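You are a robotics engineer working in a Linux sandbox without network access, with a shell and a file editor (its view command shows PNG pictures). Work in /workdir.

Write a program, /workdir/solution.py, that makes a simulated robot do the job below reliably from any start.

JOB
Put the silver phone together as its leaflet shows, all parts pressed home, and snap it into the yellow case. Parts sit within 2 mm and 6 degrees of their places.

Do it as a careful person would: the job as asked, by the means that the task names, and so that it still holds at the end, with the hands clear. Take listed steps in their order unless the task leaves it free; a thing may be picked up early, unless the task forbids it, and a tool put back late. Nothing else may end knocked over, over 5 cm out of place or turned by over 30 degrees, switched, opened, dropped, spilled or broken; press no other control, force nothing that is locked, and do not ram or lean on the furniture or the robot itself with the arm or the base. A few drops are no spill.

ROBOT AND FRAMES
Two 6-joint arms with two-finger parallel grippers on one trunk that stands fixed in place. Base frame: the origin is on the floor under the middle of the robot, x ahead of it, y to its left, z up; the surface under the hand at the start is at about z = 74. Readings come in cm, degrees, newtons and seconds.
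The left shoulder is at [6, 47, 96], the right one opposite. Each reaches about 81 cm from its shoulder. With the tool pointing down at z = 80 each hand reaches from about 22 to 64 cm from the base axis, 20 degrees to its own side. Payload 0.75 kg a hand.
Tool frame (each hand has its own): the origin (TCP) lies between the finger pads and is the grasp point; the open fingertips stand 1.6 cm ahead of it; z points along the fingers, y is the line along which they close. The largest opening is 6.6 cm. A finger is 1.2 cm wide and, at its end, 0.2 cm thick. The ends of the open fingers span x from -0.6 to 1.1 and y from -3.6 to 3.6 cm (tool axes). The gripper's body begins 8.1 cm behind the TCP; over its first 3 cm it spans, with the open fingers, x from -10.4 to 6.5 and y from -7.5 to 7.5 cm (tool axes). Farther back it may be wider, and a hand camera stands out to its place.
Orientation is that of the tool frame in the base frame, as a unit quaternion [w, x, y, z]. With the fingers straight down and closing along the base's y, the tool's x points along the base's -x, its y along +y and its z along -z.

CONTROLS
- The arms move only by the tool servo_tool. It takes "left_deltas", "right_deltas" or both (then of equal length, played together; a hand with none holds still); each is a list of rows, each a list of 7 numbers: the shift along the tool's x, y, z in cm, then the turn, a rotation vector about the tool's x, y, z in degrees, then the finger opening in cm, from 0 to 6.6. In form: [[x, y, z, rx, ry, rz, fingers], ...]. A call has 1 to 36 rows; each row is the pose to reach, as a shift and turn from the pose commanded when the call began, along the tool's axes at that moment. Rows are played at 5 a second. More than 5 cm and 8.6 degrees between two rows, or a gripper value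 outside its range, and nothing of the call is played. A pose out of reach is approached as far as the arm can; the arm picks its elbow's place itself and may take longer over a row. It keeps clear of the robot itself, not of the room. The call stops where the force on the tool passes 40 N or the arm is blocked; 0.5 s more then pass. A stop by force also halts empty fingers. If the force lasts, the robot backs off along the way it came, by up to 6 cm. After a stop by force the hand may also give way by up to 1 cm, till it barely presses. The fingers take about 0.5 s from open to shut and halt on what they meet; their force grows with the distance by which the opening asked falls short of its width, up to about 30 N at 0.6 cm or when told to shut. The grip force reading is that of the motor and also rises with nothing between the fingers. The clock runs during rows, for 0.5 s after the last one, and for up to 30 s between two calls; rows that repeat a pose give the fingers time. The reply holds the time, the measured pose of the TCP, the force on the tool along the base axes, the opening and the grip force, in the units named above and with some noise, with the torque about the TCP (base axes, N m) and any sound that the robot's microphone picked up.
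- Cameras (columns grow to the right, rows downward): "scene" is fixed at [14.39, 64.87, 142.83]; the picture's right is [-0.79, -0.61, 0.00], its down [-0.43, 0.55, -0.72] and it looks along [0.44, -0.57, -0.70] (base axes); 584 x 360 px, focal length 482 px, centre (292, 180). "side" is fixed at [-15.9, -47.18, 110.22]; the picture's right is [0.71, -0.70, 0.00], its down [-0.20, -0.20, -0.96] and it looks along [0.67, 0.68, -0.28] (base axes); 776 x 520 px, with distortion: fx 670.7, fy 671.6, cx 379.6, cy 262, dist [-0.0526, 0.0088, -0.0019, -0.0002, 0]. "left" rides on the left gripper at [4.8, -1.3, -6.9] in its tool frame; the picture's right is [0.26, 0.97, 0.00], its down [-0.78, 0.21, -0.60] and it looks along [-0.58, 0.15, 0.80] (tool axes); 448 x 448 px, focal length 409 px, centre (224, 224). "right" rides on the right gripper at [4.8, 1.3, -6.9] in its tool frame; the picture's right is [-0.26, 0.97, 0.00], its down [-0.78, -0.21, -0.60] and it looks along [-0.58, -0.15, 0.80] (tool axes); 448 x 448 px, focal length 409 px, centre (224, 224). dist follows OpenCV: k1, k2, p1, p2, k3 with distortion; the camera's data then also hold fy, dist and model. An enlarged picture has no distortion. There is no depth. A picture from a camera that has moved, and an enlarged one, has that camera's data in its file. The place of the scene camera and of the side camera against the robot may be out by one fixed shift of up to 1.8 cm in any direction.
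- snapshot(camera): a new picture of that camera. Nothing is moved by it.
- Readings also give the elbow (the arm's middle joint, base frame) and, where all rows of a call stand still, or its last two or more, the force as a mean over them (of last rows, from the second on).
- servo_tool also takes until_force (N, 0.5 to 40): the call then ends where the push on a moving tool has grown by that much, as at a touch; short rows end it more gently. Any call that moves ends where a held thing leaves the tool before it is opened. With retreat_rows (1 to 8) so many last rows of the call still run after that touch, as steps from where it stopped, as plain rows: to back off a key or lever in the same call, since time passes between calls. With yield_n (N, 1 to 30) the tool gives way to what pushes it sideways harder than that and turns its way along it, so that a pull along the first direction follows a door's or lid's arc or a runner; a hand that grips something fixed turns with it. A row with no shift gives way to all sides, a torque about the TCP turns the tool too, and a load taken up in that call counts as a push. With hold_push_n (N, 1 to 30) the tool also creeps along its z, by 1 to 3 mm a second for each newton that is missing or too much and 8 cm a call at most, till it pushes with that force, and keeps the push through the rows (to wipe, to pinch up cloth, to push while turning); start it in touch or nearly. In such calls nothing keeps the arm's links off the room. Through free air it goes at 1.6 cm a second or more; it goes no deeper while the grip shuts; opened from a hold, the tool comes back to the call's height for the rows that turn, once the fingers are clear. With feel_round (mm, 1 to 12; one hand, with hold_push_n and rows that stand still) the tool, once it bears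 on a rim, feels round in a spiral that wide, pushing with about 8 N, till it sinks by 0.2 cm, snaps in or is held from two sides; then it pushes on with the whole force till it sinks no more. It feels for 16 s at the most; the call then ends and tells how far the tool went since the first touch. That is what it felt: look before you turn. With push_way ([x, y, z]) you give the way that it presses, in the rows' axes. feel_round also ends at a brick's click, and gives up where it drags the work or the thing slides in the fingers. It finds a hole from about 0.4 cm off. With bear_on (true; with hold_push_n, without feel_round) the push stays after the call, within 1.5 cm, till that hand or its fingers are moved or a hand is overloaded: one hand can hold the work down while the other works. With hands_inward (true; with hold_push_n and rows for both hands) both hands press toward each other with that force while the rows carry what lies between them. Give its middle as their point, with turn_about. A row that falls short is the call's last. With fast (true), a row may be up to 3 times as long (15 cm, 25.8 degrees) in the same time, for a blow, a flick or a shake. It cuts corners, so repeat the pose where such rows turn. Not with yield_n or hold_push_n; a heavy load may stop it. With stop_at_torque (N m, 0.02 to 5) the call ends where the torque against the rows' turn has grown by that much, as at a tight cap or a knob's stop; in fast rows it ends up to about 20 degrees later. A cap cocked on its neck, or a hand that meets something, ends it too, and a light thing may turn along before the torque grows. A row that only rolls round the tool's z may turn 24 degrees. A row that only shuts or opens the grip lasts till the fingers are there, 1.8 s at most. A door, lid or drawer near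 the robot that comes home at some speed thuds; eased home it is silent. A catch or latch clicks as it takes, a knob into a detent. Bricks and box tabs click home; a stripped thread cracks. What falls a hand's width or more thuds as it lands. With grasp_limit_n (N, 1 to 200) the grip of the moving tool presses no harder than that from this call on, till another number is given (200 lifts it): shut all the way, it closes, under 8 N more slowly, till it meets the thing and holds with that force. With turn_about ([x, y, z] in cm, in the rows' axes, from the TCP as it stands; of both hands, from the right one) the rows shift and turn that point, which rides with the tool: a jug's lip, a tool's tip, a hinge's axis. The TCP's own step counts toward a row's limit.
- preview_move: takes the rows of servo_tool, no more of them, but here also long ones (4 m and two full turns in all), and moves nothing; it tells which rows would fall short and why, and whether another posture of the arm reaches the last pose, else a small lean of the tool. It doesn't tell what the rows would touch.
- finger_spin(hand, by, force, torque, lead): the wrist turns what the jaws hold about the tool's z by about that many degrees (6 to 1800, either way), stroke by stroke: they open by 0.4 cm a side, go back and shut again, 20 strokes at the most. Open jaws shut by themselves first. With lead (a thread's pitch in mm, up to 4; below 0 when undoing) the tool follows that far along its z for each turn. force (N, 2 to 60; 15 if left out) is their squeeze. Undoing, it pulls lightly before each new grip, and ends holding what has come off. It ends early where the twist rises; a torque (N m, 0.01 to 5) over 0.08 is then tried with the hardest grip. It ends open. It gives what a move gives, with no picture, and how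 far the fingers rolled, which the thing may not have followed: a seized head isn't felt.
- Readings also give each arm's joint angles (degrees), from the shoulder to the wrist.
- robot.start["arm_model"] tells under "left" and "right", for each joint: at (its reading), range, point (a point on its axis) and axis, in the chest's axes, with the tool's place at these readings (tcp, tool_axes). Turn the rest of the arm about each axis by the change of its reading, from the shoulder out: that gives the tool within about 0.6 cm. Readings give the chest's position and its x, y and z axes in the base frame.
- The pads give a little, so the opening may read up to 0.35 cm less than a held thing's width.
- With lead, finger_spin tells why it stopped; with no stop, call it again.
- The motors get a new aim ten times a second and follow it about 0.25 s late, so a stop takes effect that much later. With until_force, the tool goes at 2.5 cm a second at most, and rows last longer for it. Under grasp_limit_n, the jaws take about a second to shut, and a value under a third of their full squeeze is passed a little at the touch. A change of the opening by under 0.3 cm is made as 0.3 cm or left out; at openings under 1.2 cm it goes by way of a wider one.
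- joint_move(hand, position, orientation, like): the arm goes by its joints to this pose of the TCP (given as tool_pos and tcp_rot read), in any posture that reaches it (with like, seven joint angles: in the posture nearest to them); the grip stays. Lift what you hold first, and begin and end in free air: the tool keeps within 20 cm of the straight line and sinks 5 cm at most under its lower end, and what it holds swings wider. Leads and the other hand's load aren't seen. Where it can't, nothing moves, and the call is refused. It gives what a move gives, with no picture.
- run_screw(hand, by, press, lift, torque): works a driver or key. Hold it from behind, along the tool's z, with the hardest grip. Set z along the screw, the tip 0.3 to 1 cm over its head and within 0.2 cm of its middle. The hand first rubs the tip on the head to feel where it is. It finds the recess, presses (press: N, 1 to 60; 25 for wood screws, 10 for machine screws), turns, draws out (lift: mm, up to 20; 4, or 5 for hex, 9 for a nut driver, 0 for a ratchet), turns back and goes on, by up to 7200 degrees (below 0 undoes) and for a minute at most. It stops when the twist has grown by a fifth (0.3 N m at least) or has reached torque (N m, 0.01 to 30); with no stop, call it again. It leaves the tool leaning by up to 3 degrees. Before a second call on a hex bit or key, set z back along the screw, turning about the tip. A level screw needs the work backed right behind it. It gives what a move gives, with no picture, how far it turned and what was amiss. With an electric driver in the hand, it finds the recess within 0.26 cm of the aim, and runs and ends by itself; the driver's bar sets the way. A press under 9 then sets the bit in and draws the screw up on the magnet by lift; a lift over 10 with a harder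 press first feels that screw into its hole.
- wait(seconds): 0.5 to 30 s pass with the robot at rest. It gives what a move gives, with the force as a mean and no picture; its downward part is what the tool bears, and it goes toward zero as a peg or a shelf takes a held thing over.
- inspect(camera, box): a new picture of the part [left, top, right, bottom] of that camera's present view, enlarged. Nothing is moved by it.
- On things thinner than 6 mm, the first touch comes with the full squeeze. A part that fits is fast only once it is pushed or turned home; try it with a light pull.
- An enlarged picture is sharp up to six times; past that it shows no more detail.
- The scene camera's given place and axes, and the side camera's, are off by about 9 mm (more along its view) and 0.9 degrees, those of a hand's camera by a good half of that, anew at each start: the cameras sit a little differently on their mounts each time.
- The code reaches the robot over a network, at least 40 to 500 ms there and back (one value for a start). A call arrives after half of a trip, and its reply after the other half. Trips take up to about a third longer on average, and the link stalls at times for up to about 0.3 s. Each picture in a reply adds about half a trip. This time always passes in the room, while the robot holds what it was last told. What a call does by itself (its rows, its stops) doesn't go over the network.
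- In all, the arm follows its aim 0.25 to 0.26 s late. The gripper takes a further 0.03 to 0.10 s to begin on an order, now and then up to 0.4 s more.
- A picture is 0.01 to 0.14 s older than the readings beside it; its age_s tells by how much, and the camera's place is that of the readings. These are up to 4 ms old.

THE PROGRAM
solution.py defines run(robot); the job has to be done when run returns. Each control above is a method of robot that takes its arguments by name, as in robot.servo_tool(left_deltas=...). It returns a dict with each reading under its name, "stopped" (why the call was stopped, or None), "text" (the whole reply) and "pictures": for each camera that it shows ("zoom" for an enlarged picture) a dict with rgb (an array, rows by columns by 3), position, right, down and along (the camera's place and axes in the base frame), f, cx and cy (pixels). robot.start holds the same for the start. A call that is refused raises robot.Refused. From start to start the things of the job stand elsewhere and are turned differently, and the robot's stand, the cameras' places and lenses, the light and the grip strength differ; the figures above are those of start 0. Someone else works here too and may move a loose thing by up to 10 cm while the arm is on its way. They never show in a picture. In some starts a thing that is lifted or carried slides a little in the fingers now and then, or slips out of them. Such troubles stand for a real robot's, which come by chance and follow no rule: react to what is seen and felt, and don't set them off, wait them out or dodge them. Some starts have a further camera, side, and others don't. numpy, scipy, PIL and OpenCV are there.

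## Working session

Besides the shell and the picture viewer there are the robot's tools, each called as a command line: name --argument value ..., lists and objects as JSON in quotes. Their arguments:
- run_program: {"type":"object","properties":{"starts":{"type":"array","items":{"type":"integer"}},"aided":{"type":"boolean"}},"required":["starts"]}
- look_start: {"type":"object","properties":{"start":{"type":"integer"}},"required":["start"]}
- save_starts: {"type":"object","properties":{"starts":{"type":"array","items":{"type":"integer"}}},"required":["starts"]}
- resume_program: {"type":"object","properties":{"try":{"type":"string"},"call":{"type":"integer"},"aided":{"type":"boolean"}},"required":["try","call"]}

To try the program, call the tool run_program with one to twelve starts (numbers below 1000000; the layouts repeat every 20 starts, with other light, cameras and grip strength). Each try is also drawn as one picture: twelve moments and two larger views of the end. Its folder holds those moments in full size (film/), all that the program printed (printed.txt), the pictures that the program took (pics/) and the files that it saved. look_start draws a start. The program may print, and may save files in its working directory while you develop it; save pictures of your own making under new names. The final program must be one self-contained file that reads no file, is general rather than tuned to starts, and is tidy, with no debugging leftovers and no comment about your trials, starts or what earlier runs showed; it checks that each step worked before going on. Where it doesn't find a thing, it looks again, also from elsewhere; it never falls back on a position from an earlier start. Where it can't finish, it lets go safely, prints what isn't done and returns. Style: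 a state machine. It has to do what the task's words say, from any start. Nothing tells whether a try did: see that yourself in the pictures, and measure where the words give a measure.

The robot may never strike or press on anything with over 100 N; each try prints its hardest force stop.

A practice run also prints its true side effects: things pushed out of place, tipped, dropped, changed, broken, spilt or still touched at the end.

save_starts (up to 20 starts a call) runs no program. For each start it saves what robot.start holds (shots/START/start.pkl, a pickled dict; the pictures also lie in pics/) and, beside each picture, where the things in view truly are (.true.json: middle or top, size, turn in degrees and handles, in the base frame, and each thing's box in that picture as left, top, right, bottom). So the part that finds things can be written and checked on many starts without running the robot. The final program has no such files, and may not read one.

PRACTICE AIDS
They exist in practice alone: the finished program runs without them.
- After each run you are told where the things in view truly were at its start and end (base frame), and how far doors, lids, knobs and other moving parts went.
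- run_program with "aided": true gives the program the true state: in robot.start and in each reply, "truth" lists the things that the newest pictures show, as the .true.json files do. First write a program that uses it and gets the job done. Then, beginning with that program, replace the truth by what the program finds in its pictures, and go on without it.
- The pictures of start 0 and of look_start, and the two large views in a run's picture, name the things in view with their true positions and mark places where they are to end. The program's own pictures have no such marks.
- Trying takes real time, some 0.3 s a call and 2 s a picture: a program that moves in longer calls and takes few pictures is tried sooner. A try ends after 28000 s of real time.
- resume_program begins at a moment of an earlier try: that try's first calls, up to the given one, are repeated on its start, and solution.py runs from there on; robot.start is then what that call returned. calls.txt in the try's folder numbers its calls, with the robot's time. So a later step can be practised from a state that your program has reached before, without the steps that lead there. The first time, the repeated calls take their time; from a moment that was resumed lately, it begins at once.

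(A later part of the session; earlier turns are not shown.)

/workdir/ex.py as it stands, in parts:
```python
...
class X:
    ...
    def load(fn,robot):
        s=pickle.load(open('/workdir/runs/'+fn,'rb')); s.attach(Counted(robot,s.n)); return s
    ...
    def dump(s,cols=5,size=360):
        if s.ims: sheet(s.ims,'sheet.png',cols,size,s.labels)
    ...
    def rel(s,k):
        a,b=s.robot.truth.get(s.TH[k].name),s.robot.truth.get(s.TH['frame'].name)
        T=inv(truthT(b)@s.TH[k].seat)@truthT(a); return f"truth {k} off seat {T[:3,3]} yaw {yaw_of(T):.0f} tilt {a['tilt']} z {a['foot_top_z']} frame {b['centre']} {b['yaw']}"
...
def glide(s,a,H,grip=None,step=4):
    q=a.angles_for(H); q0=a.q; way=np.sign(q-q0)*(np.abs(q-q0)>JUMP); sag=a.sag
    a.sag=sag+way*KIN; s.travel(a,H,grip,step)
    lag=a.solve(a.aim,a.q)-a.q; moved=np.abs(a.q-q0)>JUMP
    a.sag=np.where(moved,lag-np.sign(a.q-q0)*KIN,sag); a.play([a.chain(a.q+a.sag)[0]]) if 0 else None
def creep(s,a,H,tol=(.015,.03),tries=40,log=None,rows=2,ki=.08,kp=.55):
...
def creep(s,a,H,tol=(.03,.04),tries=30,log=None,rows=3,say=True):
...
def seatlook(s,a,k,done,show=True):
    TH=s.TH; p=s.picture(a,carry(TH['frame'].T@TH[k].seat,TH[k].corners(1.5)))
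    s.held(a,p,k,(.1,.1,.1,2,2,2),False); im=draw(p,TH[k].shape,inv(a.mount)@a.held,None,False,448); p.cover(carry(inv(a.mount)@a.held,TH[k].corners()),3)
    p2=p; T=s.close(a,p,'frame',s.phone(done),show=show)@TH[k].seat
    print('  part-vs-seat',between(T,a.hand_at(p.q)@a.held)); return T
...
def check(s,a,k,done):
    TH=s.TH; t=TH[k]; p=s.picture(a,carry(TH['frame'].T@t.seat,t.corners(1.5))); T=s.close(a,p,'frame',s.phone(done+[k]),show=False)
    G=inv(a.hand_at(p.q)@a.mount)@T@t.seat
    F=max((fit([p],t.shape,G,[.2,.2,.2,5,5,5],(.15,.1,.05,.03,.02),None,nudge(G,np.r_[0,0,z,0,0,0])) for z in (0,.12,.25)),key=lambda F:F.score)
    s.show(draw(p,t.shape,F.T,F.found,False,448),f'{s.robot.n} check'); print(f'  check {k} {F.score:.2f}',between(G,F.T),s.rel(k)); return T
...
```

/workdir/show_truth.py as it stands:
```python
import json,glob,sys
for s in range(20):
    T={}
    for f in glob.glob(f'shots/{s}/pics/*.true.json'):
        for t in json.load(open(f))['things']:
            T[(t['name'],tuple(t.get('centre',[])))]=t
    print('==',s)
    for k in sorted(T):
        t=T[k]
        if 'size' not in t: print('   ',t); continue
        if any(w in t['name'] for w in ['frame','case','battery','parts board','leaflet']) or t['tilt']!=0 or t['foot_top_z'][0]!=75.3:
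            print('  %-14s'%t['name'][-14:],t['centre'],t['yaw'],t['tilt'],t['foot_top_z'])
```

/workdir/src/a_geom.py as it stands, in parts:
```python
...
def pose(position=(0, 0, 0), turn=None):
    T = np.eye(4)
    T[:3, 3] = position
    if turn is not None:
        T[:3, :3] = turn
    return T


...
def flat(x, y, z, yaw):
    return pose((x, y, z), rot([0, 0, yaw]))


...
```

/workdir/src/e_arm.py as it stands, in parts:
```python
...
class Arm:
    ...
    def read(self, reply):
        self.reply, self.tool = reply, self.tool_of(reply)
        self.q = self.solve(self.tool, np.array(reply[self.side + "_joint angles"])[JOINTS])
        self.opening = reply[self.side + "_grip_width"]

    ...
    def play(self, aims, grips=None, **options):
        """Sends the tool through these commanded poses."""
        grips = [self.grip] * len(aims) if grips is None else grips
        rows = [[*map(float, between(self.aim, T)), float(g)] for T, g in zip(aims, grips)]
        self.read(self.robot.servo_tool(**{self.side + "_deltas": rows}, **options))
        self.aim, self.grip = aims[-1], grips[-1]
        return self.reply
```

```bash
cd /workdir && cat ex.py; cat solution.py; cat dev.py; cat vu.py
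```

```text
from dev import *
import time
np.set_printoptions(precision=2,suppress=True,linewidth=200)
SHAKE=np.array([.5,2.2,-1.2,.7,-.8,.8])
class Counted:
    def __init__(s,robot,n=0): s.robot,s.n,s.start,s.Refused=robot,n,robot.start,robot.Refused; s.truth={}
    def __getattr__(s,k):
        f=getattr(s.robot,k)
        def g(**kw):
            s.n+=1; r=f(**kw)
            for t in r.get('truth',[]): s.truth[t['name']]=t
            if r.get('stopped'): print('  [%d] stopped:'%s.n,r['stopped'])
            for l in r.get('text','').split('\n'):
                if 'sound' in l or 'heard' in l or 'click' in l: print('  [%d]'%s.n,l)
            return r
        return g
class X:
    def __init__(s,robot):
        s.robot=Counted(robot); s.ims=[]; s.labels=[]
        s.arms={k:Arm(s.robot,k) for k in ('left','right')}
        for k,a in s.arms.items():
            a.mount=inv(find_mount(Picture(robot.start['pictures'][k]),6.61,a.mount).T); a.sag=np.zeros(6)
        s.TH=TH=make_parts(); TH.update(frame=make_frame(),case=make_case(),lb=make_board(),rb=make_board())
        s.M=Map(list(s.arms.values()),list(TH.values()))
        tr=robot.start['truth']; TR={t['name']:t for t in tr}; B=sorted([t for t in tr if t['name']=='square parts board'],key=lambda t:-t['centre'][1])
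        for k,t in TH.items():
            T=truthT(B[k=='rb'] if k in('lb','rb') else TR[t.name]); up=T[2,3]>75
            if up: T[2,3]=RISER
            s.M.place(t,T,[1,1,.04 if up else .02,.1,.1,2])
    def save(s,name):
        r=s.robot; ims,lab=s.ims,s.labels; s.ims,s.labels=[],[]; s.n=r.n; s.robot=None
        for a in s.arms.values(): a.robot=None
        pickle.dump(s,open(f'ck_{name}.pkl','wb')); print('checkpoint',name,'call',r.n); s.attach(r); s.ims,s.labels=ims,lab
    def attach(s,r):
        s.robot=r
        for a in s.arms.values(): a.robot=r
    @staticmethod
    def load(fn,robot):
        s=pickle.load(open('/workdir/runs/'+fn,'rb')); s.attach(Counted(robot,s.n)); return s
    def show(s,im,label=''): s.ims.append(im); s.labels.append(label)
    def dump(s,cols=5,size=360):
        if s.ims: sheet(s.ims,'sheet.png',cols,size,s.labels)
    def travel(s,a,H,grip=None,step=4):
        q=a.angles_for(H); assert q is not None,('unreachable',H[:3,3],yaw_of(H@DOWN))
        q0=a.solve(a.aim,a.q); q1=q+a.sag; A,B=a.aim,a.chain(q1)[0]
        if grip is not None: a.grip=grip
        n=int(max(1,np.ceil(norm(B[:3,3]-A[:3,3])/step),np.ceil(norm(np.linalg.lstsq(np.eye(3),a.chain(q0)[1][3:]@(q1-q0),rcond=None)[0])/7.3),np.ceil(norm(between(A,B)[3:])/7.3)))
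        while True:
            P=[pose(A[:3,3]+(B[:3,3]-A[:3,3])*k/n,a.chain(q0+(q1-q0)*k/n)[0][:3,:3]) for k in range(n+1)]
            if max(norm(between(u,v)[3:]) for u,v in zip(P,P[1:]))<8: break
            n+=1
        for k in range(1,n+1,20): a.play(P[k:k+20])
    def dither(s,a,q,n=14,gain=1.2):
        a.play([a.chain(q+a.sag+SHAKE*gain*(-1)**i*(1-.7*i/n)*(.5 if i==0 else 1))[0] for i in range(n)]+[a.chain(q+a.sag)[0]])
        a.sag=a.sag+(q-a.q)
    def settle(s,a,H,tol=(.03,.05),tries=5,say=True):
        q=a.angles_for(H); out=''
        if norm(between(a.aim,a.chain(q+a.sag)[0])[:3])>1: s.travel(a,H)
        for k in range(tries):
            old=a.sag.copy(); s.dither(a,q)
            if k: a.sag=old+(a.sag-old)*.6
            e=a.hand[:3,3]-H[:3,3]; out+=f' {e}'
            if norm(e[:2])<tol[0] and abs(e[2])<tol[1]: break
        if say: print('  settle',out)
    def picture(s,a,points=None,margin=12):
        if points is None: d=s.robot.snapshot(camera=a.side)['pictures'][a.side]
        else:
            c=carry(inv(a.hand@a.mount),points); px=(408.8*c[:,:2]/np.maximum(c[:,2:],1)+224).clip(0,448)
            h=int(np.clip(np.ptp(px,axis=0).max()/2+margin,38,224)); u,v=np.clip((px.min(0)+px.max(0))/2,h,448-h).astype(int).tolist()
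            d=s.robot.inspect(camera=a.side,box=[u-h,v-h,u+h,v+h])['pictures']['zoom']
        p=Picture(d); p.q=a.solve(p.given@inv(a.given_mount),a.q); p.camera=a.hand_at(p.q)@a.mount
        cover_fingers(p,a.mount,a.opening); return p
    def sight(s,a,p,k,learn=True,show=True,use=None):
        t=s.TH[k]; G=s.M.predict(a,p.q,t)[0]; sp=s.M.spread(a,p.q,t); big=t.size.max()>4; w=max(sp[:2]); c=[G]
        if w>.25:
            c=[]
            for z in ((0,) if sp[2]<.3 else np.linspace(-1.5,1.5,5)*sp[2]): c+=search(p,t.shape,G@pose((0,0,z)),min(5,3*w),[-3,0,3],.15 if big else .07,1,use)
            c=[T for sc,T in sorted(c,key=lambda c:-c[0])[:3]]
        F=max((fit([p],t.shape,G,2*sp,(.4,.3,.2,.1,.05,.03) if big else (.2,.12,.08,.05,.03),use,T) for T in c),key=lambda F:F.score)
        print(f'  sight {k} score {F.score:.2f} seen {F.seen:.2f} off',between(G,F.T))
        if show: s.show(draw(p,t.shape,F.T,F.found,False,448),f'{s.robot.n} {k}')
        if learn and F.score>.6 and F.seen>.25: s.M.learn(a,p.q,t,F)
        return F
    def view(s,a,c,dist,yaw):
        H=flat(0,0,0,yaw)@DOWN; H[:3,3]=np.array(c)-H[:3,:3]@carry(a.mount,[0,0,dist]); return H
    def calibrate(s,a,board,names):
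        TH=s.TH; az=-50 if a.side=='left' else 50
        for c,ks,yaw in [(TH[board].T[:3,3],[board]+names,az+40),(TH[board].T[:3,3],[board]+names,az-40),(TH['frame'].T[:3,3],['frame'],az+40),(TH['frame'].T[:3,3],['frame'],az-40)]:
            s.travel(a,s.view(a,c,27 if len(ks)>1 else 22,yaw)); a.play([a.aim]); p=s.picture(a)
            for k in ks: s.sight(a,p,k,show=k==ks[0])
        print(a.side,'errors',a.errors)
    def rel(s,k):
        a,b=s.robot.truth.get(s.TH[k].name),s.robot.truth.get(s.TH['frame'].name)
        T=inv(truthT(b)@s.TH[k].seat)@truthT(a); return f"truth {k} off seat {T[:3,3]} yaw {yaw_of(T):.0f} tilt {a['tilt']} z {a['foot_top_z']} frame {b['centre']} {b['yaw']}"
    def held(s,a,p,k,spread=(.2,.2,.15,3,3,4),show=True):
        t=s.TH[k]; F=fit([p],t.shape,inv(a.mount)@a.held,spread,(.2,.12,.08,.05,.03,.02)); new=a.mount@F.T
        print(f'  held {k} score {F.score:.2f} seen {F.seen:.2f} moved',between(a.held,new),'sd',np.sqrt(np.diag(np.linalg.inv(F.info+np.diag(1/np.square(spread))))))
        a.held=new
        if show: s.show(draw(p,t.shape,F.T,F.found,False,448),f'{s.robot.n} held {k}')
        return F
    def pick(s,a,k,turn,depth):
        t=s.TH[k]; w=t.size[1 if turn%180==0 else 0]; G=flat(0,0,depth,turn)@DOWN; up=lambda z:pose((0,0,z))@t.T@G
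        s.travel(a,up(6),min(6.6,w+1.6)); s.travel(a,up(2.2)); s.settle(a,up(2.2),(.2,.3),1)
        s.sight(a,s.picture(a,carry(t.T,t.corners(.5))),k)
        s.settle(a,up(0)); p=s.picture(a,carry(t.T,t.corners(.5))); s.sight(a,p,k)
        print('  before grip',between(up(0),a.hand))
        a.held=inv(a.hand)@t.T; a.grip=w+.3; a.play([a.aim]); a.grip=0; a.play([a.aim]*3,grasp_limit_n=10)
        print('  grip',a.opening,a.reply[a.side+'_gripper_force'],between(up(0),a.hand))
        s.travel(a,up(6)); a.play([a.aim]); print('  grip',a.opening)
        s.held(a,s.picture(a,carry(a.hand@a.held,t.corners(.3))),k); print('  in hand',between(inv(G),a.held))
def loadpic(fn):
    import json
    d=json.load(open(fn[:-4]+'.json')); d['rgb']=cv2.imread(fn)[:,:,::-1]; return d
KIN=np.array([.1,.7,.2,.1,.1,.1]); JUMP=np.array([.2,.45,.35,.6,.6,.45]); TAU=np.array([7,22,7,10,10,10.]); HOLD=np.array([.14,.8,.3,.2,.2,.2])
def glide(s,a,H,grip=None,step=4):
    q=a.angles_for(H); q0=a.q; way=np.sign(q-q0)*(np.abs(q-q0)>JUMP); sag=a.sag
    a.sag=sag+way*KIN; s.travel(a,H,grip,step)
    lag=a.solve(a.aim,a.q)-a.q; moved=np.abs(a.q-q0)>JUMP
    a.sag=np.where(moved,lag-np.sign(a.q-q0)*KIN,sag); a.play([a.chain(a.q+a.sag)[0]]) if 0 else None
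def creep(s,a,H,tol=(.015,.03),tries=40,log=None,rows=2,ki=.08,kp=.55):
    goal=a.angles_for(H); good=0
    for k in range(tries):
        q0=a.q; t0=a.reply['clock']; e=goal-q0; slide=np.abs(e)>JUMP
        e[3:]*=slide[3:]; miss=H[:3,3]-a.hand_at(q0+np.r_[0,0,0,e[3:]])[:3,3]; J=a.chain(q0+a.errors[:6])[1]
        e[:3]=np.linalg.solve(J[:3,:3]+np.radians(np.cross(J[3:,:3].T,1.6*H[:3,2])).T,miss); slide=np.abs(e)>JUMP
        if log is not None: log.append((t0,a.hand[:3,3]-H[:3,3],e.copy(),a.sag.copy(),goal-q0))
        good=(good+1)*(norm(miss[:2])<tol[0] and abs(miss[2])<tol[1] and not slide.any())
        if good>=2: break
        load=np.where(slide,e+np.sign(e)*KIN,np.clip(kp*TAU*e,-HOLD,HOLD))
        a.play([a.chain(q0+a.sag+load)[0]]*rows); dt=a.reply['clock']-t0; d=a.q-q0
        slipped=np.abs(d)>np.array([.08,.15,.15,.2,.2,.2])
        a.sag=a.sag+np.where(slipped,.6*(load-d-np.sign(d)*KIN),np.where(slide,.3*np.sign(e)*KIN+.03*np.sign(e),np.clip(ki*TAU*e*min(dt,2),-.15*HOLD,.15*HOLD)))
    return k
X.glide=glide; X.creep=creep
def creep(s,a,H,tol=(.03,.04),tries=30,log=None,rows=3,say=True):
    wrist=(a.q+a.sag)[3:]; hold=np.array([.1,.5,.2]); tau=TAU[:3]
    for k in range(tries):
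        q0=a.q; t0=a.reply['clock']; miss=H[:3,3]-a.hand[:3,3]; J=a.chain(q0+a.errors[:6])[1]
        e=np.linalg.solve(J[:3,:3]+np.radians(np.cross(J[3:,:3].T,1.6*H[:3,2])).T,miss)
        if log is not None: log.append((t0,-miss,e.copy(),a.sag.copy(),q0,a.solve(a.aim,q0)))
        if norm(miss[:2])<tol[0] and abs(miss[2])<tol[1]: break
        load=np.clip((1+tau/3)*e,-hold,hold)
        a.play([a.chain(np.r_[q0[:3]+a.sag[:3]+load,wrist])[0]]*rows); dt=a.reply['clock']-t0; d=(a.q-q0)[:3]
        a.sag[:3]+=.25*np.clip(load-d*(tau/dt+.5),-hold,hold)
    a.play([a.chain(np.r_[(a.q+a.sag)[:3],wrist])[0]])
    if say: print('  creep',k,a.hand[:3,3]-H[:3,3],between(H,a.hand)[3:])
    return k
X.creep=creep
def close(s,a,p,k,shape=None,learn=True,show=True,half=.6):
    t=s.TH[k]; shape=shape or t.shape; G=s.M.predict(a,p.q,t)[0]; sp=np.maximum(2*s.M.spread(a,p.q,t),[.3,.3,.15,.2,.2,1]); c=[]
    for z in (-.2,0,.2): c+=search(p,shape,G@pose((0,0,z)),half,[-1.5,0,1.5],.05,1)
    F=max((fit([p],shape,G,sp,(.12,.08,.05,.03,.02),None,T) for T in [G]+[T for _,T in c]),key=lambda F:F.score)
    print(f'  close {k} score {F.score:.2f} seen {F.seen:.2f} off',between(G,F.T))
    if show: s.show(draw(p,shape,F.T,F.found,False,448),f'{s.robot.n} {k}')
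    if learn and F.score>.6: s.M.loosen(t,[.1,.1,0,0,0,.3]); s.M.learn(a,p.q,t,F)
    return a.hand_at(p.q)@a.mount@F.T
X.close=close
def pick(s,a,k,turn,depth,force=10):
    t=s.TH[k]; w=t.size[1 if turn%180==0 else 0]; G=flat(0,0,depth,turn)@DOWN; T=t.T; up=lambda z:pose((0,0,z))@T@G
    s.glide(a,up(6),min(6.6,w+1.6)); s.glide(a,up(1.5)); a.play([a.aim])
    T=s.close(a,s.picture(a,carry(t.T,t.corners(.5))),k,show=False)
    s.glide(a,up(.15)); s.creep(a,up(0),(.12,.04)); T=s.close(a,s.picture(a,carry(t.T,t.corners(.5))),k)
    print('  before grip',between(up(0),a.hand))
    a.held=inv(a.hand)@T; a.grip=w+.4; a.play([a.aim]); a.grip=0; a.play([a.aim]*3,grasp_limit_n=force)
    print('  grip',a.opening,a.reply[a.side+'_gripper_force'],between(up(0),a.hand))
    s.glide(a,up(6)); a.play([a.aim]); print('  grip',a.opening)
    s.held(a,s.picture(a,carry(a.hand@a.held,t.corners(.3))),k); print('  in hand',between(inv(G),a.held))
X.pick=pick
def phone(s,done):
    fr=s.TH['frame']; O=[o for o in fr.outlines if o.tag not in done]; B=list(fr.blocks)
    for k in done:
        t=s.TH[k]; d=t.seat[:3,3]
        O+=[replace(o,corners=o.corners+d[:2],z=o.z+d[2],foot=None if o.foot is None else o.foot+d[2]) for o in t.outlines[1:] if o.tag not in done]
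    return Shape(O,.12,B)
X.phone=phone
def seatlook(s,a,k,done,show=True):
    TH=s.TH; p=s.picture(a,carry(TH['frame'].T@TH[k].seat,TH[k].corners(1.5)))
    s.held(a,p,k,(.1,.1,.1,2,2,2),False); im=draw(p,TH[k].shape,inv(a.mount)@a.held,None,False,448); p.cover(carry(inv(a.mount)@a.held,TH[k].corners()),3)
    p2=p; T=s.close(a,p,'frame',s.phone(done),show=show)@TH[k].seat
    print('  part-vs-seat',between(T,a.hand_at(p.q)@a.held)); return T
X.seatlook=seatlook
def check(s,a,k,done):
    TH=s.TH; t=TH[k]; p=s.picture(a,carry(TH['frame'].T@t.seat,t.corners(1.5))); T=s.close(a,p,'frame',s.phone(done+[k]),show=False)
    G=inv(a.hand_at(p.q)@a.mount)@T@t.seat
    F=max((fit([p],t.shape,G,[.2,.2,.2,5,5,5],(.15,.1,.05,.03,.02),None,nudge(G,np.r_[0,0,z,0,0,0])) for z in (0,.12,.25)),key=lambda F:F.score)
    s.show(draw(p,t.shape,F.T,F.found,False,448),f'{s.robot.n} check'); print(f'  check {k} {F.score:.2f}',between(G,F.T),s.rel(k)); return T
X.check=check
import sys; sys.path.insert(0,'/workdir')
from ex import *
def run(robot):
    x=X.load('014_start12/ck_dropped.pkl',robot)
    try:
        a=x.arms['left']; TH=x.TH; k='logic'
        S=TH['frame'].T@TH[k].seat; G=S@flat(0,0,.29,90)@DOWN; at=lambda z:pose((0,0,z))@G
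        a.grip=0; a.play([a.aim]*2); x.glide(a,at(.6)); x.creep(a,at(.4),(.1,.15))
        def say(tag): r=a.reply; print(tag,'%.1f'%r['clock'],a.hand[:3,3]-G[:3,3],between(G,a.hand)[3:],r['left_wrist_force'],r.get('left_mean force'))
        say('start')
        for F in (5,10,15,20,25):
            r=a.play([a.aim]*10,hold_push_n=F); say(F)
            if F==5: print(r['text'])
        x.glide(a,at(3)); say('up'); a.grip=5; a.play([a.aim]*2); say('up')
        x.check(a,k,[])
    finally: x.dump(4,448)
import glob,pickle,sys
for _f in sorted(glob.glob('/workdir/src/[a-w]_*.py')): exec(compile(open(_f).read(),_f,'exec'))
from vu import sheet
def draw(pic,shape,T,found=None,crop=True,size=None,r=1):
    im=pic.rgb.astype(np.uint8).copy()
    im[pic.clear==0]=im[pic.clear==0]//2+np.array([0,0,60],np.uint8)
    P,vis=shape.seen_from(inv(T)[:3,3]); px=pic.project(carry(T,P))
    x0=y0=0; k=1
    if crop:
        lo=np.maximum(px.min(0)-25,0).astype(int); hi=np.minimum(px.max(0)+25,im.shape[1::-1]).astype(int)
        if (hi-lo).min()>10: im=im[lo[1]:hi[1],lo[0]:hi[0]]; px=px-lo
    if size:
        k=size/max(im.shape[:2]); im=cv2.resize(im,None,fx=k,fy=k,interpolation=cv2.INTER_CUBIC if k>1 else cv2.INTER_AREA); px=(px+.5)*k-.5
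    im=np.ascontiguousarray(im)
    for j in np.flatnonzero(vis):
        c=(255,0,255) if found is None else (0,255,255) if np.isnan(found[j]) else (0,255,0) if found[j]>.5 else (255,0,0)
        cv2.circle(im,tuple(np.round(px[j].clip(-9999,9999)*16).astype(int).tolist()),int(r*16),c,-1,cv2.LINE_AA,4)
    return im
def truthT(t): return flat(t['centre'][0],t['centre'][1],t['foot_top_z'][0],t['yaw'])
def ortho(pic,T,z,half,cell,grid=1.0):
    v,c=from_above(pic,T@pose((0,0,z)),half,cell); v=np.ascontiguousarray(v[::-1].astype(np.uint8)); n=len(v)
    for k in range(-int(half/grid),int(half/grid)+1):
        p=int(round(n//2+k*grid/cell))
        for j in range(-int(half/grid),int(half/grid)+1):
            q=int(round(n//2+j*grid/cell)); cv2.drawMarker(v,(p,q),(255,0,0) if k and j else (0,255,0),cv2.MARKER_CROSS,5,1)
    return v
def Q(q): return Rotation.from_quat([q[1],q[2],q[3],q[0]]).as_matrix()
import cv2,numpy as np,pickle
def sheet(ims,fn,cols=4,size=None,labels=None):
    ims=[np.ascontiguousarray(i if i.ndim==3 else np.dstack([i]*3)) for i in ims]
    if size: ims=[cv2.resize(i,(size,int(size*i.shape[0]/i.shape[1])),interpolation=cv2.INTER_AREA if i.shape[1]>size else cv2.INTER_CUBIC) for i in ims]
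    h=max(i.shape[0] for i in ims); w=max(i.shape[1] for i in ims)
    rows=(len(ims)+cols-1)//cols
    S=np.zeros((rows*h,cols*w,3),np.uint8)
    for k,i in enumerate(ims):
        y,x=k//cols*h,k%cols*w
        S[y:y+i.shape[0],x:x+i.shape[1]]=i
        if labels: cv2.putText(S,str(labels[k]),(x+4,y+16),0,0.5,(255,0,0),1,cv2.LINE_AA)
    cv2.imwrite(fn,S[:,:,::-1])
COL=[(220,0,0),(0,0,220),(0,150,0),(200,0,200),(0,170,170),(200,140,0),(0,0,0),(120,120,120)]
def plot(series,w=800,h=200,title='',dots=False):
    """series: list of y or (x,y)"""
    im=np.full((h,w,3),255,np.uint8)
    S=[(np.arange(len(s)),np.array(s,float)) if not isinstance(s,tuple) else (np.array(s[0],float),np.array(s[1],float)) for s in series]
    x0=min(np.nanmin(s[0]) for s in S); x1=max(np.nanmax(s[0]) for s in S)+1e-9; y0=min(np.nanmin(s[1]) for s in S); y1=max(np.nanmax(s[1]) for s in S)+1e-9
    X=lambda x:45+(x-x0)/(x1-x0)*(w-55); Y=lambda y:h-18-(y-y0)/(y1-y0)*(h-28)
    def ticks(a,b):
        st=10**np.floor(np.log10((b-a)/3)); st*=[1,2,5,10][np.searchsorted([6,12,30],(b-a)/st)]
        return np.arange(np.ceil(a/st),np.floor(b/st)+1)*st
    for t in ticks(y0,y1): cv2.line(im,(45,int(Y(t))),(w,int(Y(t))),(225,225,225)); cv2.putText(im,'%.4g'%t,(0,int(Y(t))+4),0,.38,(0,0,0),1,cv2.LINE_AA)
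    for t in ticks(x0,x1): cv2.line(im,(int(X(t)),0),(int(X(t)),h-18),(225,225,225)); cv2.putText(im,'%.4g'%t,(int(X(t))-8,h-4),0,.38,(0,0,0),1,cv2.LINE_AA)
    for k,(x,y) in enumerate(S):
        ok=~np.isnan(y); p=np.c_[X(x[ok]),Y(y[ok])].round().astype(np.int32)
        if not dots: cv2.polylines(im,[p],False,COL[k%8],1,cv2.LINE_AA)
        if dots or len(p)<120:
            for q in p: cv2.circle(im,tuple(q.tolist()),2,COL[k%8],-1)
    cv2.putText(im,title,(55,14),0,.45,(0,0,0),1,cv2.LINE_AA)
    return im
```

View /workdir/start0/pics/000_scene.png

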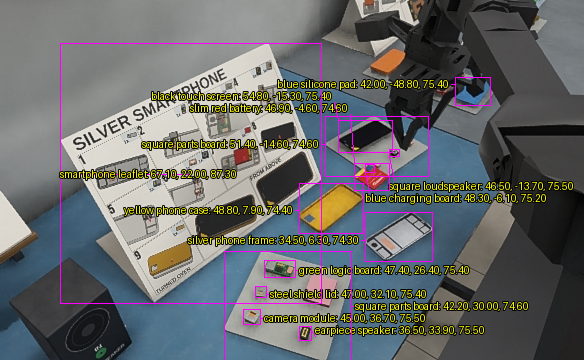

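```bash
cd /workdir && python show_truth.py | head -120; ls runs/015_start12 runs/014_start12; cat runs/015_start12/printed.txt
```

```text
== 0
  charging board [48.3, -6.1, 75.2] 94.0 170 [74.9, 75.6]
  er phone frame [34.5, 6.3, 74.3] -106.0 0 [74.0, 74.6]
  im red battery [46.9, -4.6, 74.6] -10.0 10 [74.0, 75.3]
  tphone leaflet [67.1, 22.0, 87.3] -97.0 0 [74.0, 100.5]
  re parts board [42.2, 30.0, 74.6] -71.0 0 [74.0, 75.3]
  re parts board [51.4, -14.6, 74.6] -101.0 0 [74.0, 75.3]
  low phone case [48.8, 7.9, 74.4] -98.0 0 [74.0, 74.9]
== 1
  er phone frame [35.0, 9.3, 74.3] -96.0 0 [74.0, 74.6]
  im red battery [33.7, 18.9, 74.6] -131.0 6 [74.0, 75.1]
  re parts board [35.2, -14.6, 74.6] -85.0 0 [74.0, 75.3]
  re parts board [48.8, 24.8, 74.6] -88.0 0 [74.0, 75.3]
  low phone case [51.6, -1.9, 74.4] 92.0 0 [74.0, 74.9]
== 2
  er phone frame [27.9, -0.6, 74.3] -94.0 0 [74.0, 74.6]
  im red battery [40.8, 2.6, 75.0] -69.0 17 [74.0, 76.1]
  tphone leaflet [62.3, -4.1, 87.3] -104.0 0 [74.0, 100.5]
  re parts board [28.9, 20.6, 74.6] -67.0 0 [74.0, 75.3]
  re parts board [31.5, -21.8, 74.6] -67.0 0 [74.0, 75.3]
  low phone case [37.8, -0.3, 74.4] -79.0 0 [74.0, 74.9]
== 3
  green plug     [47.2, 42.1, 74.5] -90.0 90 [74.0, 74.9]
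  er phone frame [37.8, -6.8, 74.3] -90.0 0 [74.0, 74.6]
  im red battery [40.9, 8.8, 74.6] 12.0 9 [74.0, 75.2]
  tphone leaflet [73.3, -6.6, 87.3] -98.0 0 [74.0, 100.5]
  re parts board [39.1, 17.7, 74.6] -74.0 0 [74.0, 75.3]
  re parts board [45.1, -29.0, 74.6] -86.0 0 [74.0, 75.3]
  low phone case [51.4, -5.6, 74.4] -43.0 0 [74.0, 74.9]
== 4
    {'name': 'green lead', 'centre': [35.9, 40.5, 74.2], 'corners': [[45.0, 37.1, 74.5], [45.0, 43.9, 74.5], [29.2, 42.8, 74.2], [29.8, 37.5, 74.2]], 'top_z': 74.5}
  green plug     [47.1, 37.1, 74.5] -90.0 90 [74.0, 74.9]
  er phone frame [36.3, -16.1, 74.3] -84.0 0 [74.0, 74.6]
  im red battery [52.5, -1.6, 74.5] 72.0 6 [74.0, 75.0]
  re parts board [44.3, 9.5, 74.6] -90.0 0 [74.0, 75.3]
  re parts board [45.9, -34.8, 74.6] -100.0 0 [74.0, 75.3]
  low phone case [50.7, -6.8, 74.7] 151.0 5 [74.0, 75.4]
== 5
  er phone frame [43.5, -5.2, 74.3] -110.0 0 [74.0, 74.6]
  im red battery [36.1, 11.1, 74.2] -158.0 0 [74.0, 74.4]
  re parts board [49.9, 18.9, 74.6] -97.0 0 [74.0, 75.3]
  re parts board [53.0, -25.8, 74.6] -108.0 0 [74.0, 75.3]
  low phone case [56.6, -5.9, 74.4] -89.0 0 [74.0, 74.9]
== 6
  er phone frame [41.8, 3.6, 74.3] -105.0 0 [74.0, 74.6]
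  im red battery [55.8, 6.5, 75.1] -159.0 12 [74.1, 76.0]
  re parts board [43.1, 24.1, 74.6] -108.0 0 [74.0, 75.3]
  re parts board [45.1, -16.0, 74.6] -107.0 0 [74.0, 75.3]
  low phone case [52.9, 3.9, 74.4] -93.0 0 [74.0, 74.9]
== 7
  er phone frame [36.1, -2.5, 74.3] -86.0 0 [74.0, 74.6]
  im red battery [51.8, 6.3, 75.1] -178.0 0 [74.9, 75.3]
  tphone leaflet [69.8, 8.4, 87.3] -91.0 0 [74.0, 100.5]
  re parts board [44.9, -23.9, 74.6] -97.0 0 [74.0, 75.3]
  re parts board [46.0, 23.1, 74.6] -82.0 0 [74.0, 75.3]
  low phone case [51.9, -0.3, 74.4] -65.0 0 [74.0, 74.9]
== 8
  er phone frame [44.3, -3.4, 74.3] -77.0 0 [74.0, 74.6]
  im red battery [47.6, -19.9, 74.6] 66.0 6 [74.0, 75.2]
  tphone leaflet [76.0, -2.9, 87.3] -71.0 0 [74.0, 100.5]
  re parts board [45.8, 18.0, 74.6] -106.0 0 [74.0, 75.3]
  re parts board [48.9, -29.3, 74.6] -82.0 0 [74.0, 75.3]
  low phone case [54.5, -4.5, 74.4] -92.0 0 [74.0, 74.9]
== 9
  er phone frame [29.4, -6.4, 74.3] -80.0 0 [74.0, 74.6]
  im red battery [55.4, 30.1, 74.2] 77.0 0 [74.0, 74.4]
  re parts board [43.5, 13.8, 74.6] -95.0 0 [74.0, 75.3]
  re parts board [44.8, -27.2, 74.6] -65.0 0 [74.0, 75.3]
  low phone case [48.3, -5.9, 74.4] -89.0 0 [74.0, 74.9]
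== 10
  ng parts board [49.3, -63.8, 74.6] -90.0 0 [74.0, 75.3]
  er phone frame [29.1, -7.2, 74.3] -106.0 0 [74.0, 74.6]
  im red battery [35.8, 20.2, 74.7] 13.0 0 [74.5, 74.9]
  re parts board [36.4, 15.5, 74.6] -73.0 0 [74.0, 75.3]
  re parts board [39.6, -29.5, 74.6] -66.0 0 [74.0, 75.3]
  low phone case [46.7, -8.4, 74.4] -98.0 0 [74.0, 74.9]
== 11
  green plug     [42.2, 52.1, 74.5] -90.0 90 [74.0, 74.9]
  er phone frame [29.1, 6.1, 74.3] -72.0 0 [74.0, 74.6]
  im red battery [30.1, 6.3, 74.7] 0.0 4 [74.3, 75.2]
  tphone leaflet [63.1, 2.2, 87.3] -100.0 0 [74.0, 100.5]
  re parts board [34.4, 26.0, 74.6] -107.0 0 [74.0, 75.3]
  re parts board [37.2, -12.2, 74.6] -93.0 0 [74.0, 75.3]
  low phone case [43.1, 6.1, 74.4] -88.0 0 [74.0, 74.9]
== 12
  green plug     [42.2, 57.1, 74.5] -90.0 90 [74.0, 74.9]
  ng parts board [49.3, -48.8, 74.6] -90.0 0 [74.0, 75.3]
  er phone frame [32.8, 7.4, 74.3] -91.0 0 [74.0, 74.6]
  im red battery [24.4, 14.8, 74.2] -143.0 0 [74.0, 74.4]
  tphone leaflet [67.4, 17.1, 87.3] -74.0 0 [74.0, 100.5]
  re parts board [33.1, 29.3, 74.6] -111.0 0 [74.0, 75.3]
  re parts board [37.1, -13.9, 74.6] -108.0 0 [74.0, 75.3]
  low phone case [44.7, 6.7, 74.4] -85.0 0 [74.0, 74.9]
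== 13
  er phone frame [23.7, -9.8, 74.3] -76.0 0 [74.0, 74.6]
  im red battery [28.7, 6.5, 75.3] 129.0 17 [74.0, 76.6]
  tphone leaflet [63.2, -18.4, 87.3] -101.0 0 [74.0, 100.5]
  re parts board [32.5, 12.5, 74.6] -108.0 0 [74.0, 75.3]
  re parts board [34.7, -30.7, 74.6] -101.0 0 [74.0, 75.3]
  low phone case [41.5, -9.7, 74.4] -78.0 0 [74.0, 74.9]
== 14
  er phone frame [40.3, 0.9, 74.3] -92.0 0 [74.0, 74.6]
  im red battery [35.3, 12.4, 74.5] 84.0 6 [74.0, 75.0]
  re parts board [43.0, -20.1, 74.6] -71.0 0 [74.0, 75.3]
  re parts board [45.6, 20.3, 74.6] -87.0 0 [74.0, 75.3]
  low phone case [57.2, 0.0, 74.4] 117.0 0 [74.0, 74.9]
== 15
  er phone frame [27.6, 6.4, 74.3] -89.0 0 [74.0, 74.6]
  im red battery [43.1, -5.8, 74.5] 84.0 5 [74.0, 75.0]
  tphone leaflet [62.7, 9.4, 87.3] -94.0 0 [74.0, 100.5]
  re parts board [31.3, 27.8, 74.6] -118.0 0 [74.0, 75.3]
  re parts board [38.0, -15.5, 74.6] -112.0 0 [74.0, 75.3]
  low phone case [40.7, 5.9, 74.4] 147.0 0 [74.0, 74.9]
== 16
  er phone frame [39.2, 12.2, 74.3] -79.0 0 [74.0, 74.6]
  im red battery [58.7, 7.5, 75.0] -2.0 11 [74.1, 75.9]
  re parts board [46.6, -13.8, 74.6] -112.0 0 [74.0, 75.3]
  re parts board [50.0, 30.3, 74.6] -97.0 0 [74.0, 75.3]
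  low phone case [55.4, 8.6, 74.4] 117.0 0 [74.0, 74.9]
== 17
runs/014_start12:
calls.txt
ck_cal.pkl
ck_dropped.pkl
ck_hover.pkl
ck_picked.pkl
film
film.png
pics
printed.txt
sheet.png
solution.py

runs/015_start12:
calls.txt
film
film.png
pics
printed.txt
sheet.png
solution.py
  creep 23 [ 0.03 -0.07  0.09] [-0.27  0.26 -0.17]
start 150.0 [ 0.03 -0.07  0.49] [-0.27  0.26 -0.17] [-1.0, 2.0, 0.1] None
5 152.8 [ 0.07 -0.09  0.05] [-0.27  0.26 -0.17] [-5.2, 7.7, 6.5] [-5.0, 7.54, 7.01]
clock: 152.8
left_tool_pos: [32.9, 8.85, 76.22]
left_tcp_rot: [0.019, -0.005, 0.999, -0.026]
left_wrist_force: [-5.2, 7.7, 6.5]
left_mean force: [-5.0, 7.54, 7.01]
left_torque: [-0.03, -0.03, 0.0]
left_grip_width: 0.0
left_gripper_force: 0.0
left_joint angles: [54.8, 37.6, 0.0, 94.2, -0.1, 44.6, 55.3]
left_elbow: [19.31, 28.2, 116.1]
right_tool_pos: [30.2, -34.88, 96.84]
right_tcp_rot: [0.002, -0.001, 1.0, 0.005]
right_wrist_force: [-0.5, -0.6, 0.5]
right_mean force: [0.04, 0.16, 0.05]
right_torque: [-0.01, 0.02, 0.0]
right_grip_width: 6.6
right_gripper_force: 0.0
right_joint angles: [26.3, -14.0, 0.0, 122.9, 0.5, 70.7, 26.0]
right_elbow: [4.71, -47.6, 126.61]
left joints allow a turn about the tool's z of: [230.0, -120.0]
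chest position: [-0.0, 0.01, 96.0]
chest axes: [[1.0, 0.0, 0.0001], [0.0, 1.0, -0.0001], [-0.0001, 0.0001, 1.0]]
10 155.7 [ 0.11 -0.15  0.05] [-0.15  0.27 -0.16] [-6.2, 9.3, 10.6] [-6.55, 9.62, 11.86]
15 158.5 [ 0.16 -0.24  0.01] [-0.04  0.15 -0.05] [-7.3, 9.3, 16.2] [-7.0, 10.2, 16.79]
20 161.4 [ 0.23 -0.3  -0.01] [ 0.07  0.03 -0.05] [-9.4, 13.7, 20.8] [-8.53, 12.45, 21.35]
  [113] heard: snap
25 164.2 [ 0.26 -0.44 -0.1 ] [ 0.31  0.03 -0.05] [-11.4, 15.0, 26.2] [-10.28, 13.87, 25.6]
up 165.2 [ 0.15 -0.13 -0.02] [-0.5   0.28  0.06] [4.2, -6.2, -4.1] None
up 166.7 [-0.02  0.11 -0.12] [-0.84  0.51 -0.06] [5.5, -8.5, -3.9] [5.07, -7.02, -3.84]
  close frame score 0.97 seen 0.50 off [ 0.37  0.24  0.03 -0.13 -0.12 -0.35]
  check logic 0.91 [-0.01  0.05 -0.07  1.06  0.34 -0.03] truth logic off seat [-0.   -0.   -0.01] yaw 0 tilt 0 z [74.1, 74.4] frame [33.1, 7.1, 74.3] -92.0
```

```bash
cd /workdir && cat runs/014_start12/solution.py && cat > solution.py <<'E'
import sys; sys.path.insert(0,'/workdir')
from ex import *
def run(robot):
    x=X.load('014_start12/ck_hover.pkl',robot)
    n=int(open('/workdir/v/n').read()); open('/workdir/v/n','w').write(str(n+1))
    off=[(.22,0,0),(0,.3,0),(-.35,0,0),(0,0,6)][n]
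    try:
        a=x.arms['left']; TH=x.TH; k='logic'
        S=x.seatlook(a,k,[],False)
        H=S@flat(off[0],off[1],.36,off[2])@inv(a.held)
        if off[2]: x.glide(a,pose((0,0,.3))@H)
        x.creep(a,H,(.04,.05),20)
        x.seatlook(a,k,[])
        print(x.rel(k))
        a.grip=a.opening+.6; a.play([a.aim]*3)
        x.glide(a,pose((0,0,3))@H); a.grip=5; a.play([a.aim]*2)
        x.check(a,k,[])
    finally: x.dump(4,448)
E
echo 0 > v/n
```

```text
import sys; sys.path.insert(0,'/workdir')
from ex import *
def run(robot):
    x=X(robot)
    try:
        a=x.arms['left']; b=x.arms['right']; TH=x.TH; k='logic'
        x.travel(b,pose((30,-35,95))@DOWN)
        x.calibrate(a,'lb',['logic','camera','earpiece','shield']); x.ims=[]; x.labels=[]; x.save('cal')
        x.pick(a,k,90,-.05); x.save('picked')
        S=TH['frame'].T@TH[k].seat; seat=lambda z:pose((0,0,z))@S@inv(a.held)
        x.glide(a,seat(6)); x.glide(a,seat(1.5)); a.play([a.aim]); S=x.seatlook(a,k,[])
        x.glide(a,seat(.6)); x.creep(a,seat(.45)); S=x.seatlook(a,k,[]); x.save('hover')
        x.creep(a,seat(.35)); S=x.seatlook(a,k,[])
        a.grip=a.opening+.8; a.play([a.aim]*2); x.glide(a,seat(1.5)); a.grip=5; a.play([a.aim]*2)
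        x.check(a,k,[]); x.save('dropped')
    finally: x.dump(4,448)
```

resume_program --try "014_start12" --call 74 --aided true

```text
start 12: the program ran to its end; ended at 137 s after 27 calls; force stops 0; side effects: none; picture: runs/016_start12/film.png
truly, at the start (base frame, cm): yellow phone case middle [44.7, 6.7, 74.4], turned -85.0 degrees; earpiece speaker middle [31.2, 35.9, 75.5], turned -21.0 degrees; square loudspeaker middle [32.3, -12.4, 75.5], turned -120.0 degrees; vibration motor middle [30.6, -17.6, 75.5], turned -28.0 degrees; silver phone frame middle [32.8, 7.4, 74.3], turned -91.0 degrees; green logic board middle [34.9, 23.3, 75.4], turned -111.0 degrees; steel shield lid middle [38.2, 27.9, 75.4], turned -97.0 degrees; camera module middle [39.6, 32.7, 75.5], turned -120.0 degrees; blue charging board middle [34.0, -7.1, 75.5], turned -100.0 degrees; slim red battery middle [24.4, 14.8, 74.2], turned -143.0 degrees; black touch screen middle [40.4, -15.0, 75.4], turned -111.0 degrees; square parts board middle [33.1, 29.3, 74.6], turned -111.0 degrees; square parts board middle [37.1, -13.9, 74.6], turned -108.0 degrees; smartphone leaflet middle [67.4, 17.1, 87.3], turned -74.0 degrees; green plug middle [42.2, 57.1, 74.5], turned -90.0 degrees; long parts board middle [49.3, -48.8, 74.6], turned -90.0 degrees
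truly, at the end (base frame, cm): yellow phone case middle [44.7, 6.7, 74.4], turned -85.0 degrees; earpiece speaker middle [31.2, 35.9, 75.5], turned -21.0 degrees; square loudspeaker middle [32.3, -12.4, 75.5], turned -120.0 degrees; vibration motor middle [30.6, -17.6, 75.5], turned -28.0 degrees; silver phone frame middle [32.8, 7.4, 74.3], turned -92.0 degrees; green logic board middle [32.9, 10.0, 74.4], turned -91.0 degrees; steel shield lid middle [38.2, 27.9, 75.4], turned -97.0 degrees; camera module middle [39.6, 32.7, 75.5], turned -120.0 degrees; blue charging board middle [34.0, -7.1, 75.5], turned -100.0 degrees; slim red battery middle [24.4, 14.8, 74.2], turned -143.0 degrees; black touch screen middle [40.4, -15.0, 75.4], turned -111.0 degrees; square parts board middle [33.1, 29.3, 74.6], turned -111.0 degrees; square parts board middle [37.1, -13.9, 74.6], turned -108.0 degrees; blue silicone pad middle [37.0, -48.8, 75.4], turned -88.0 degrees; open red phone middle [45.2, -48.8, 75.6], turned -93.0 degrees; long parts board middle [49.3, -48.8, 74.6], turned -90.0 degrees
  held logic score 0.89 seen 0.86 moved [ 0.    0.    0.    0.37 -0.09 -0.04] sd [0.   0.   0.01 0.13 0.25 0.04]
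  close frame score 0.92 seen 0.23 off [-0.01 -0.01 -0.01 -0.2  -0.06 -0.02]
  part-vs-seat [0.02 0.06 0.43 0.79 0.47 0.18]
  creep 19 [-0.07 -0.07 -0.  ] [-0.49 -0.91 -0.29]
  held logic score 0.89 seen 0.86 moved [-0.    0.   -0.02  0.16 -0.51 -0.08] sd [0.   0.   0.01 0.15 0.25 0.05]
  close frame score 0.99 seen 0.23 off [ 0.01 -0.    0.03 -0.27 -0.03  0.07]
  part-vs-seat [ 0.32 -0.04  0.35  1.32  0.02  0.13]
truth logic off seat [0.3  0.05 0.29] yaw 0 tilt 1 z [74.4, 74.8] frame [32.8, 7.4, 74.3] -91.0
  close frame score 0.71 seen 0.54 off [ 0.03  0.02  0.05 -0.04 -0.04 -0.03]
  check logic 0.30 [-0.05  0.03  0.07  0.61 -1.69  3.23] truth logic off seat [ 0.3   0.01 -0.01] yaw 1 tilt 7 z [74.1, 74.7] frame [32.8, 7.4, 74.3] -92.0
```

```bash
cd /workdir && sed -i 's/off=\[.*\]\[n\]/off=[0,(.13,0,0),(0,.24,0),(0,0,6),(-.24,0,0)][n]/' solution.py && cat v/n
```

```text
1
```

resume_program --try "014_start12" --call 74 --aided true

```text
start 12: the program ran to its end; ended at 120 s after 15 calls; force stops 0; side effects: none; picture: runs/017_start12/film.png
truly, at the start (base frame, cm): yellow phone case middle [44.7, 6.7, 74.4], turned -85.0 degrees; earpiece speaker middle [31.2, 35.9, 75.5], turned -21.0 degrees; square loudspeaker middle [32.3, -12.4, 75.5], turned -120.0 degrees; vibration motor middle [30.6, -17.6, 75.5], turned -28.0 degrees; silver phone frame middle [32.8, 7.4, 74.3], turned -91.0 degrees; green logic board middle [34.9, 23.3, 75.4], turned -111.0 degrees; steel shield lid middle [38.2, 27.9, 75.4], turned -97.0 degrees; camera module middle [39.6, 32.7, 75.5], turned -120.0 degrees; blue charging board middle [34.0, -7.1, 75.5], turned -100.0 degrees; slim red battery middle [24.4, 14.8, 74.2], turned -143.0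 degrees; black touch screen middle [40.4, -15.0, 75.4], turned -111.0 degrees; square parts board middle [33.1, 29.3, 74.6], turned -111.0 degrees; square parts board middle [37.1, -13.9, 74.6], turned -108.0 degrees; smartphone leaflet middle [67.4, 17.1, 87.3], turned -74.0 degrees; green plug middle [42.2, 57.1, 74.5], turned -90.0 degrees; long parts board middle [49.3, -48.8, 74.6], turned -90.0 degrees
truly, at the end (base frame, cm): yellow phone case middle [44.7, 6.7, 74.4], turned -85.0 degrees; earpiece speaker middle [31.2, 35.9, 75.5], turned -21.0 degrees; square loudspeaker middle [32.3, -12.4, 75.5], turned -120.0 degrees; vibration motor middle [30.6, -17.6, 75.5], turned -28.0 degrees; silver phone frame middle [32.8, 7.4, 74.3], turned -91.0 degrees; green logic board middle [32.9, 10.3, 74.4], turned -92.0 degrees; steel shield lid middle [38.2, 27.9, 75.4], turned -97.0 degrees; camera module middle [39.6, 32.7, 75.5], turned -120.0 degrees; blue charging board middle [34.0, -7.1, 75.5], turned -100.0 degrees; slim red battery middle [24.4, 14.8, 74.2], turned -143.0 degrees; black touch screen middle [40.4, -15.0, 75.4], turned -111.0 degrees; square parts board middle [33.1, 29.3, 74.6], turned -111.0 degrees; square parts board middle [37.1, -13.9, 74.6], turned -108.0 degrees; blue silicone pad middle [37.0, -48.8, 75.4], turned -88.0 degrees; open red phone middle [45.2, -48.8, 75.6], turned -93.0 degrees; long parts board middle [49.3, -48.8, 74.6], turned -90.0 degrees
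  held logic score 0.86 seen 0.86 moved [ 0.   -0.   -0.   -0.1  -0.24  0.02] sd [0.   0.   0.01 0.14 0.25 0.04]
  close frame score 0.92 seen 0.23 off [-0.01 -0.02 -0.01 -0.22 -0.05  0.01]
  part-vs-seat [0.02 0.05 0.43 0.35 0.33 0.23]
  creep 8 [0.02 0.02 0.02] [-0.18 -0.2  -0.2 ]
  held logic score 0.90 seen 0.85 moved [-0.    0.01 -0.01  0.41  0.13 -0.09] sd [0.   0.   0.01 0.14 0.26 0.05]
  close frame score 0.95 seen 0.24 off [-0.    0.01 -0.02 -0.11 -0.01  0.  ]
  part-vs-seat [0.11 0.05 0.38 0.7  0.35 0.08]
truth logic off seat [0.1  0.15 0.39] yaw 0 tilt 1 z [74.5, 74.8] frame [32.8, 7.4, 74.3] -91.0
  close frame score 0.85 seen 0.55 off [-0.03  0.02  0.03 -0.04 -0.06  0.04]
  check logic 0.93 [-0.   -0.01  0.15  0.55 -0.14 -0.59] truth logic off seat [-0.    0.05  0.09] yaw -1 tilt 0 z [74.2, 74.5] frame [32.8, 7.4, 74.3] -91.0
```

resume_program --try "014_start12" --call 74 --aided true

```text
start 12: the program ran to its end; ended at 122 s after 16 calls; force stops 0; side effects: none; picture: runs/018_start12/film.png
truly, at the start (base frame, cm): yellow phone case middle [44.7, 6.7, 74.4], turned -85.0 degrees; earpiece speaker middle [31.2, 35.9, 75.5], turned -21.0 degrees; square loudspeaker middle [32.3, -12.4, 75.5], turned -120.0 degrees; vibration motor middle [30.6, -17.6, 75.5], turned -28.0 degrees; silver phone frame middle [32.8, 7.4, 74.3], turned -91.0 degrees; green logic board middle [34.9, 23.3, 75.4], turned -111.0 degrees; steel shield lid middle [38.2, 27.9, 75.4], turned -97.0 degrees; camera module middle [39.6, 32.7, 75.5], turned -120.0 degrees; blue charging board middle [34.0, -7.1, 75.5], turned -100.0 degrees; slim red battery middle [24.4, 14.8, 74.2], turned -143.0 degrees; black touch screen middle [40.4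, -15.0, 75.4], turned -111.0 degrees; square parts board middle [33.1, 29.3, 74.6], turned -111.0 degrees; square parts board middle [37.1, -13.9, 74.6], turned -108.0 degrees; smartphone leaflet middle [67.4, 17.1, 87.3], turned -74.0 degrees; green plug middle [42.2, 57.1, 74.5], turned -90.0 degrees; long parts board middle [49.3, -48.8, 74.6], turned -90.0 degrees
truly, at the end (base frame, cm): yellow phone case middle [44.7, 6.7, 74.4], turned -85.0 degrees; earpiece speaker middle [31.2, 35.9, 75.5], turned -21.0 degrees; square loudspeaker middle [32.3, -12.4, 75.5], turned -120.0 degrees; vibration motor middle [30.6, -17.6, 75.5], turned -28.0 degrees; silver phone frame middle [33.0, 7.7, 74.3], turned -92.0 degrees; green logic board middle [33.2, 10.6, 74.4], turned -92.0 degrees; steel shield lid middle [38.2, 27.9, 75.4], turned -97.0 degrees; camera module middle [39.6, 32.7, 75.5], turned -120.0 degrees; blue charging board middle [34.0, -7.1, 75.5], turned -100.0 degrees; slim red battery middle [24.4, 14.8, 74.2], turned -143.0 degrees; black touch screen middle [40.4, -15.0, 75.4], turned -111.0 degrees; square parts board middle [33.1, 29.3, 74.6], turned -111.0 degrees; square parts board middle [37.1, -13.9, 74.6], turned -108.0 degrees; blue silicone pad middle [37.0, -48.8, 75.4], turned -88.0 degrees; open red phone middle [45.2, -48.8, 75.6], turned -93.0 degrees; long parts board middle [49.3, -48.8, 74.6], turned -90.0 degrees
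  held logic score 0.85 seen 0.86 moved [ 0.   -0.   -0.   -0.09 -0.24  0.02] sd [0.   0.   0.01 0.14 0.24 0.04]
  close frame score 0.92 seen 0.23 off [-0.01 -0.02 -0.01 -0.21 -0.05  0.01]
  part-vs-seat [0.02 0.05 0.43 0.35 0.32 0.24]
  creep 9 [-0.03  0.03 -0.03] [-0.07 -0.32 -0.66]
  held logic score 0.83 seen 0.86 moved [-0.    0.01 -0.01  0.07  0.34 -0.  ] sd [0.   0.01 0.01 0.15 0.26 0.05]
  close frame score 0.97 seen 0.23 off [ 0.01 -0.01 -0.   -0.15 -0.04 -0.01]
  part-vs-seat [-0.02  0.23  0.34  0.43  0.56  0.61]
truth logic off seat [-0.1   0.25  0.29] yaw 0 tilt 1 z [74.4, 74.8] frame [32.8, 7.4, 74.3] -91.0
  close frame score 0.78 seen 0.55 off [-0.31  0.24  0.01 -0.02 -0.05 -0.34]
  check logic 0.89 [-0.03  0.03  0.11  0.33  0.15  0.14] truth logic off seat [-0.    0.1   0.09] yaw 0 tilt 0 z [74.2, 74.5] frame [33.0, 7.7, 74.3] -92.0
```

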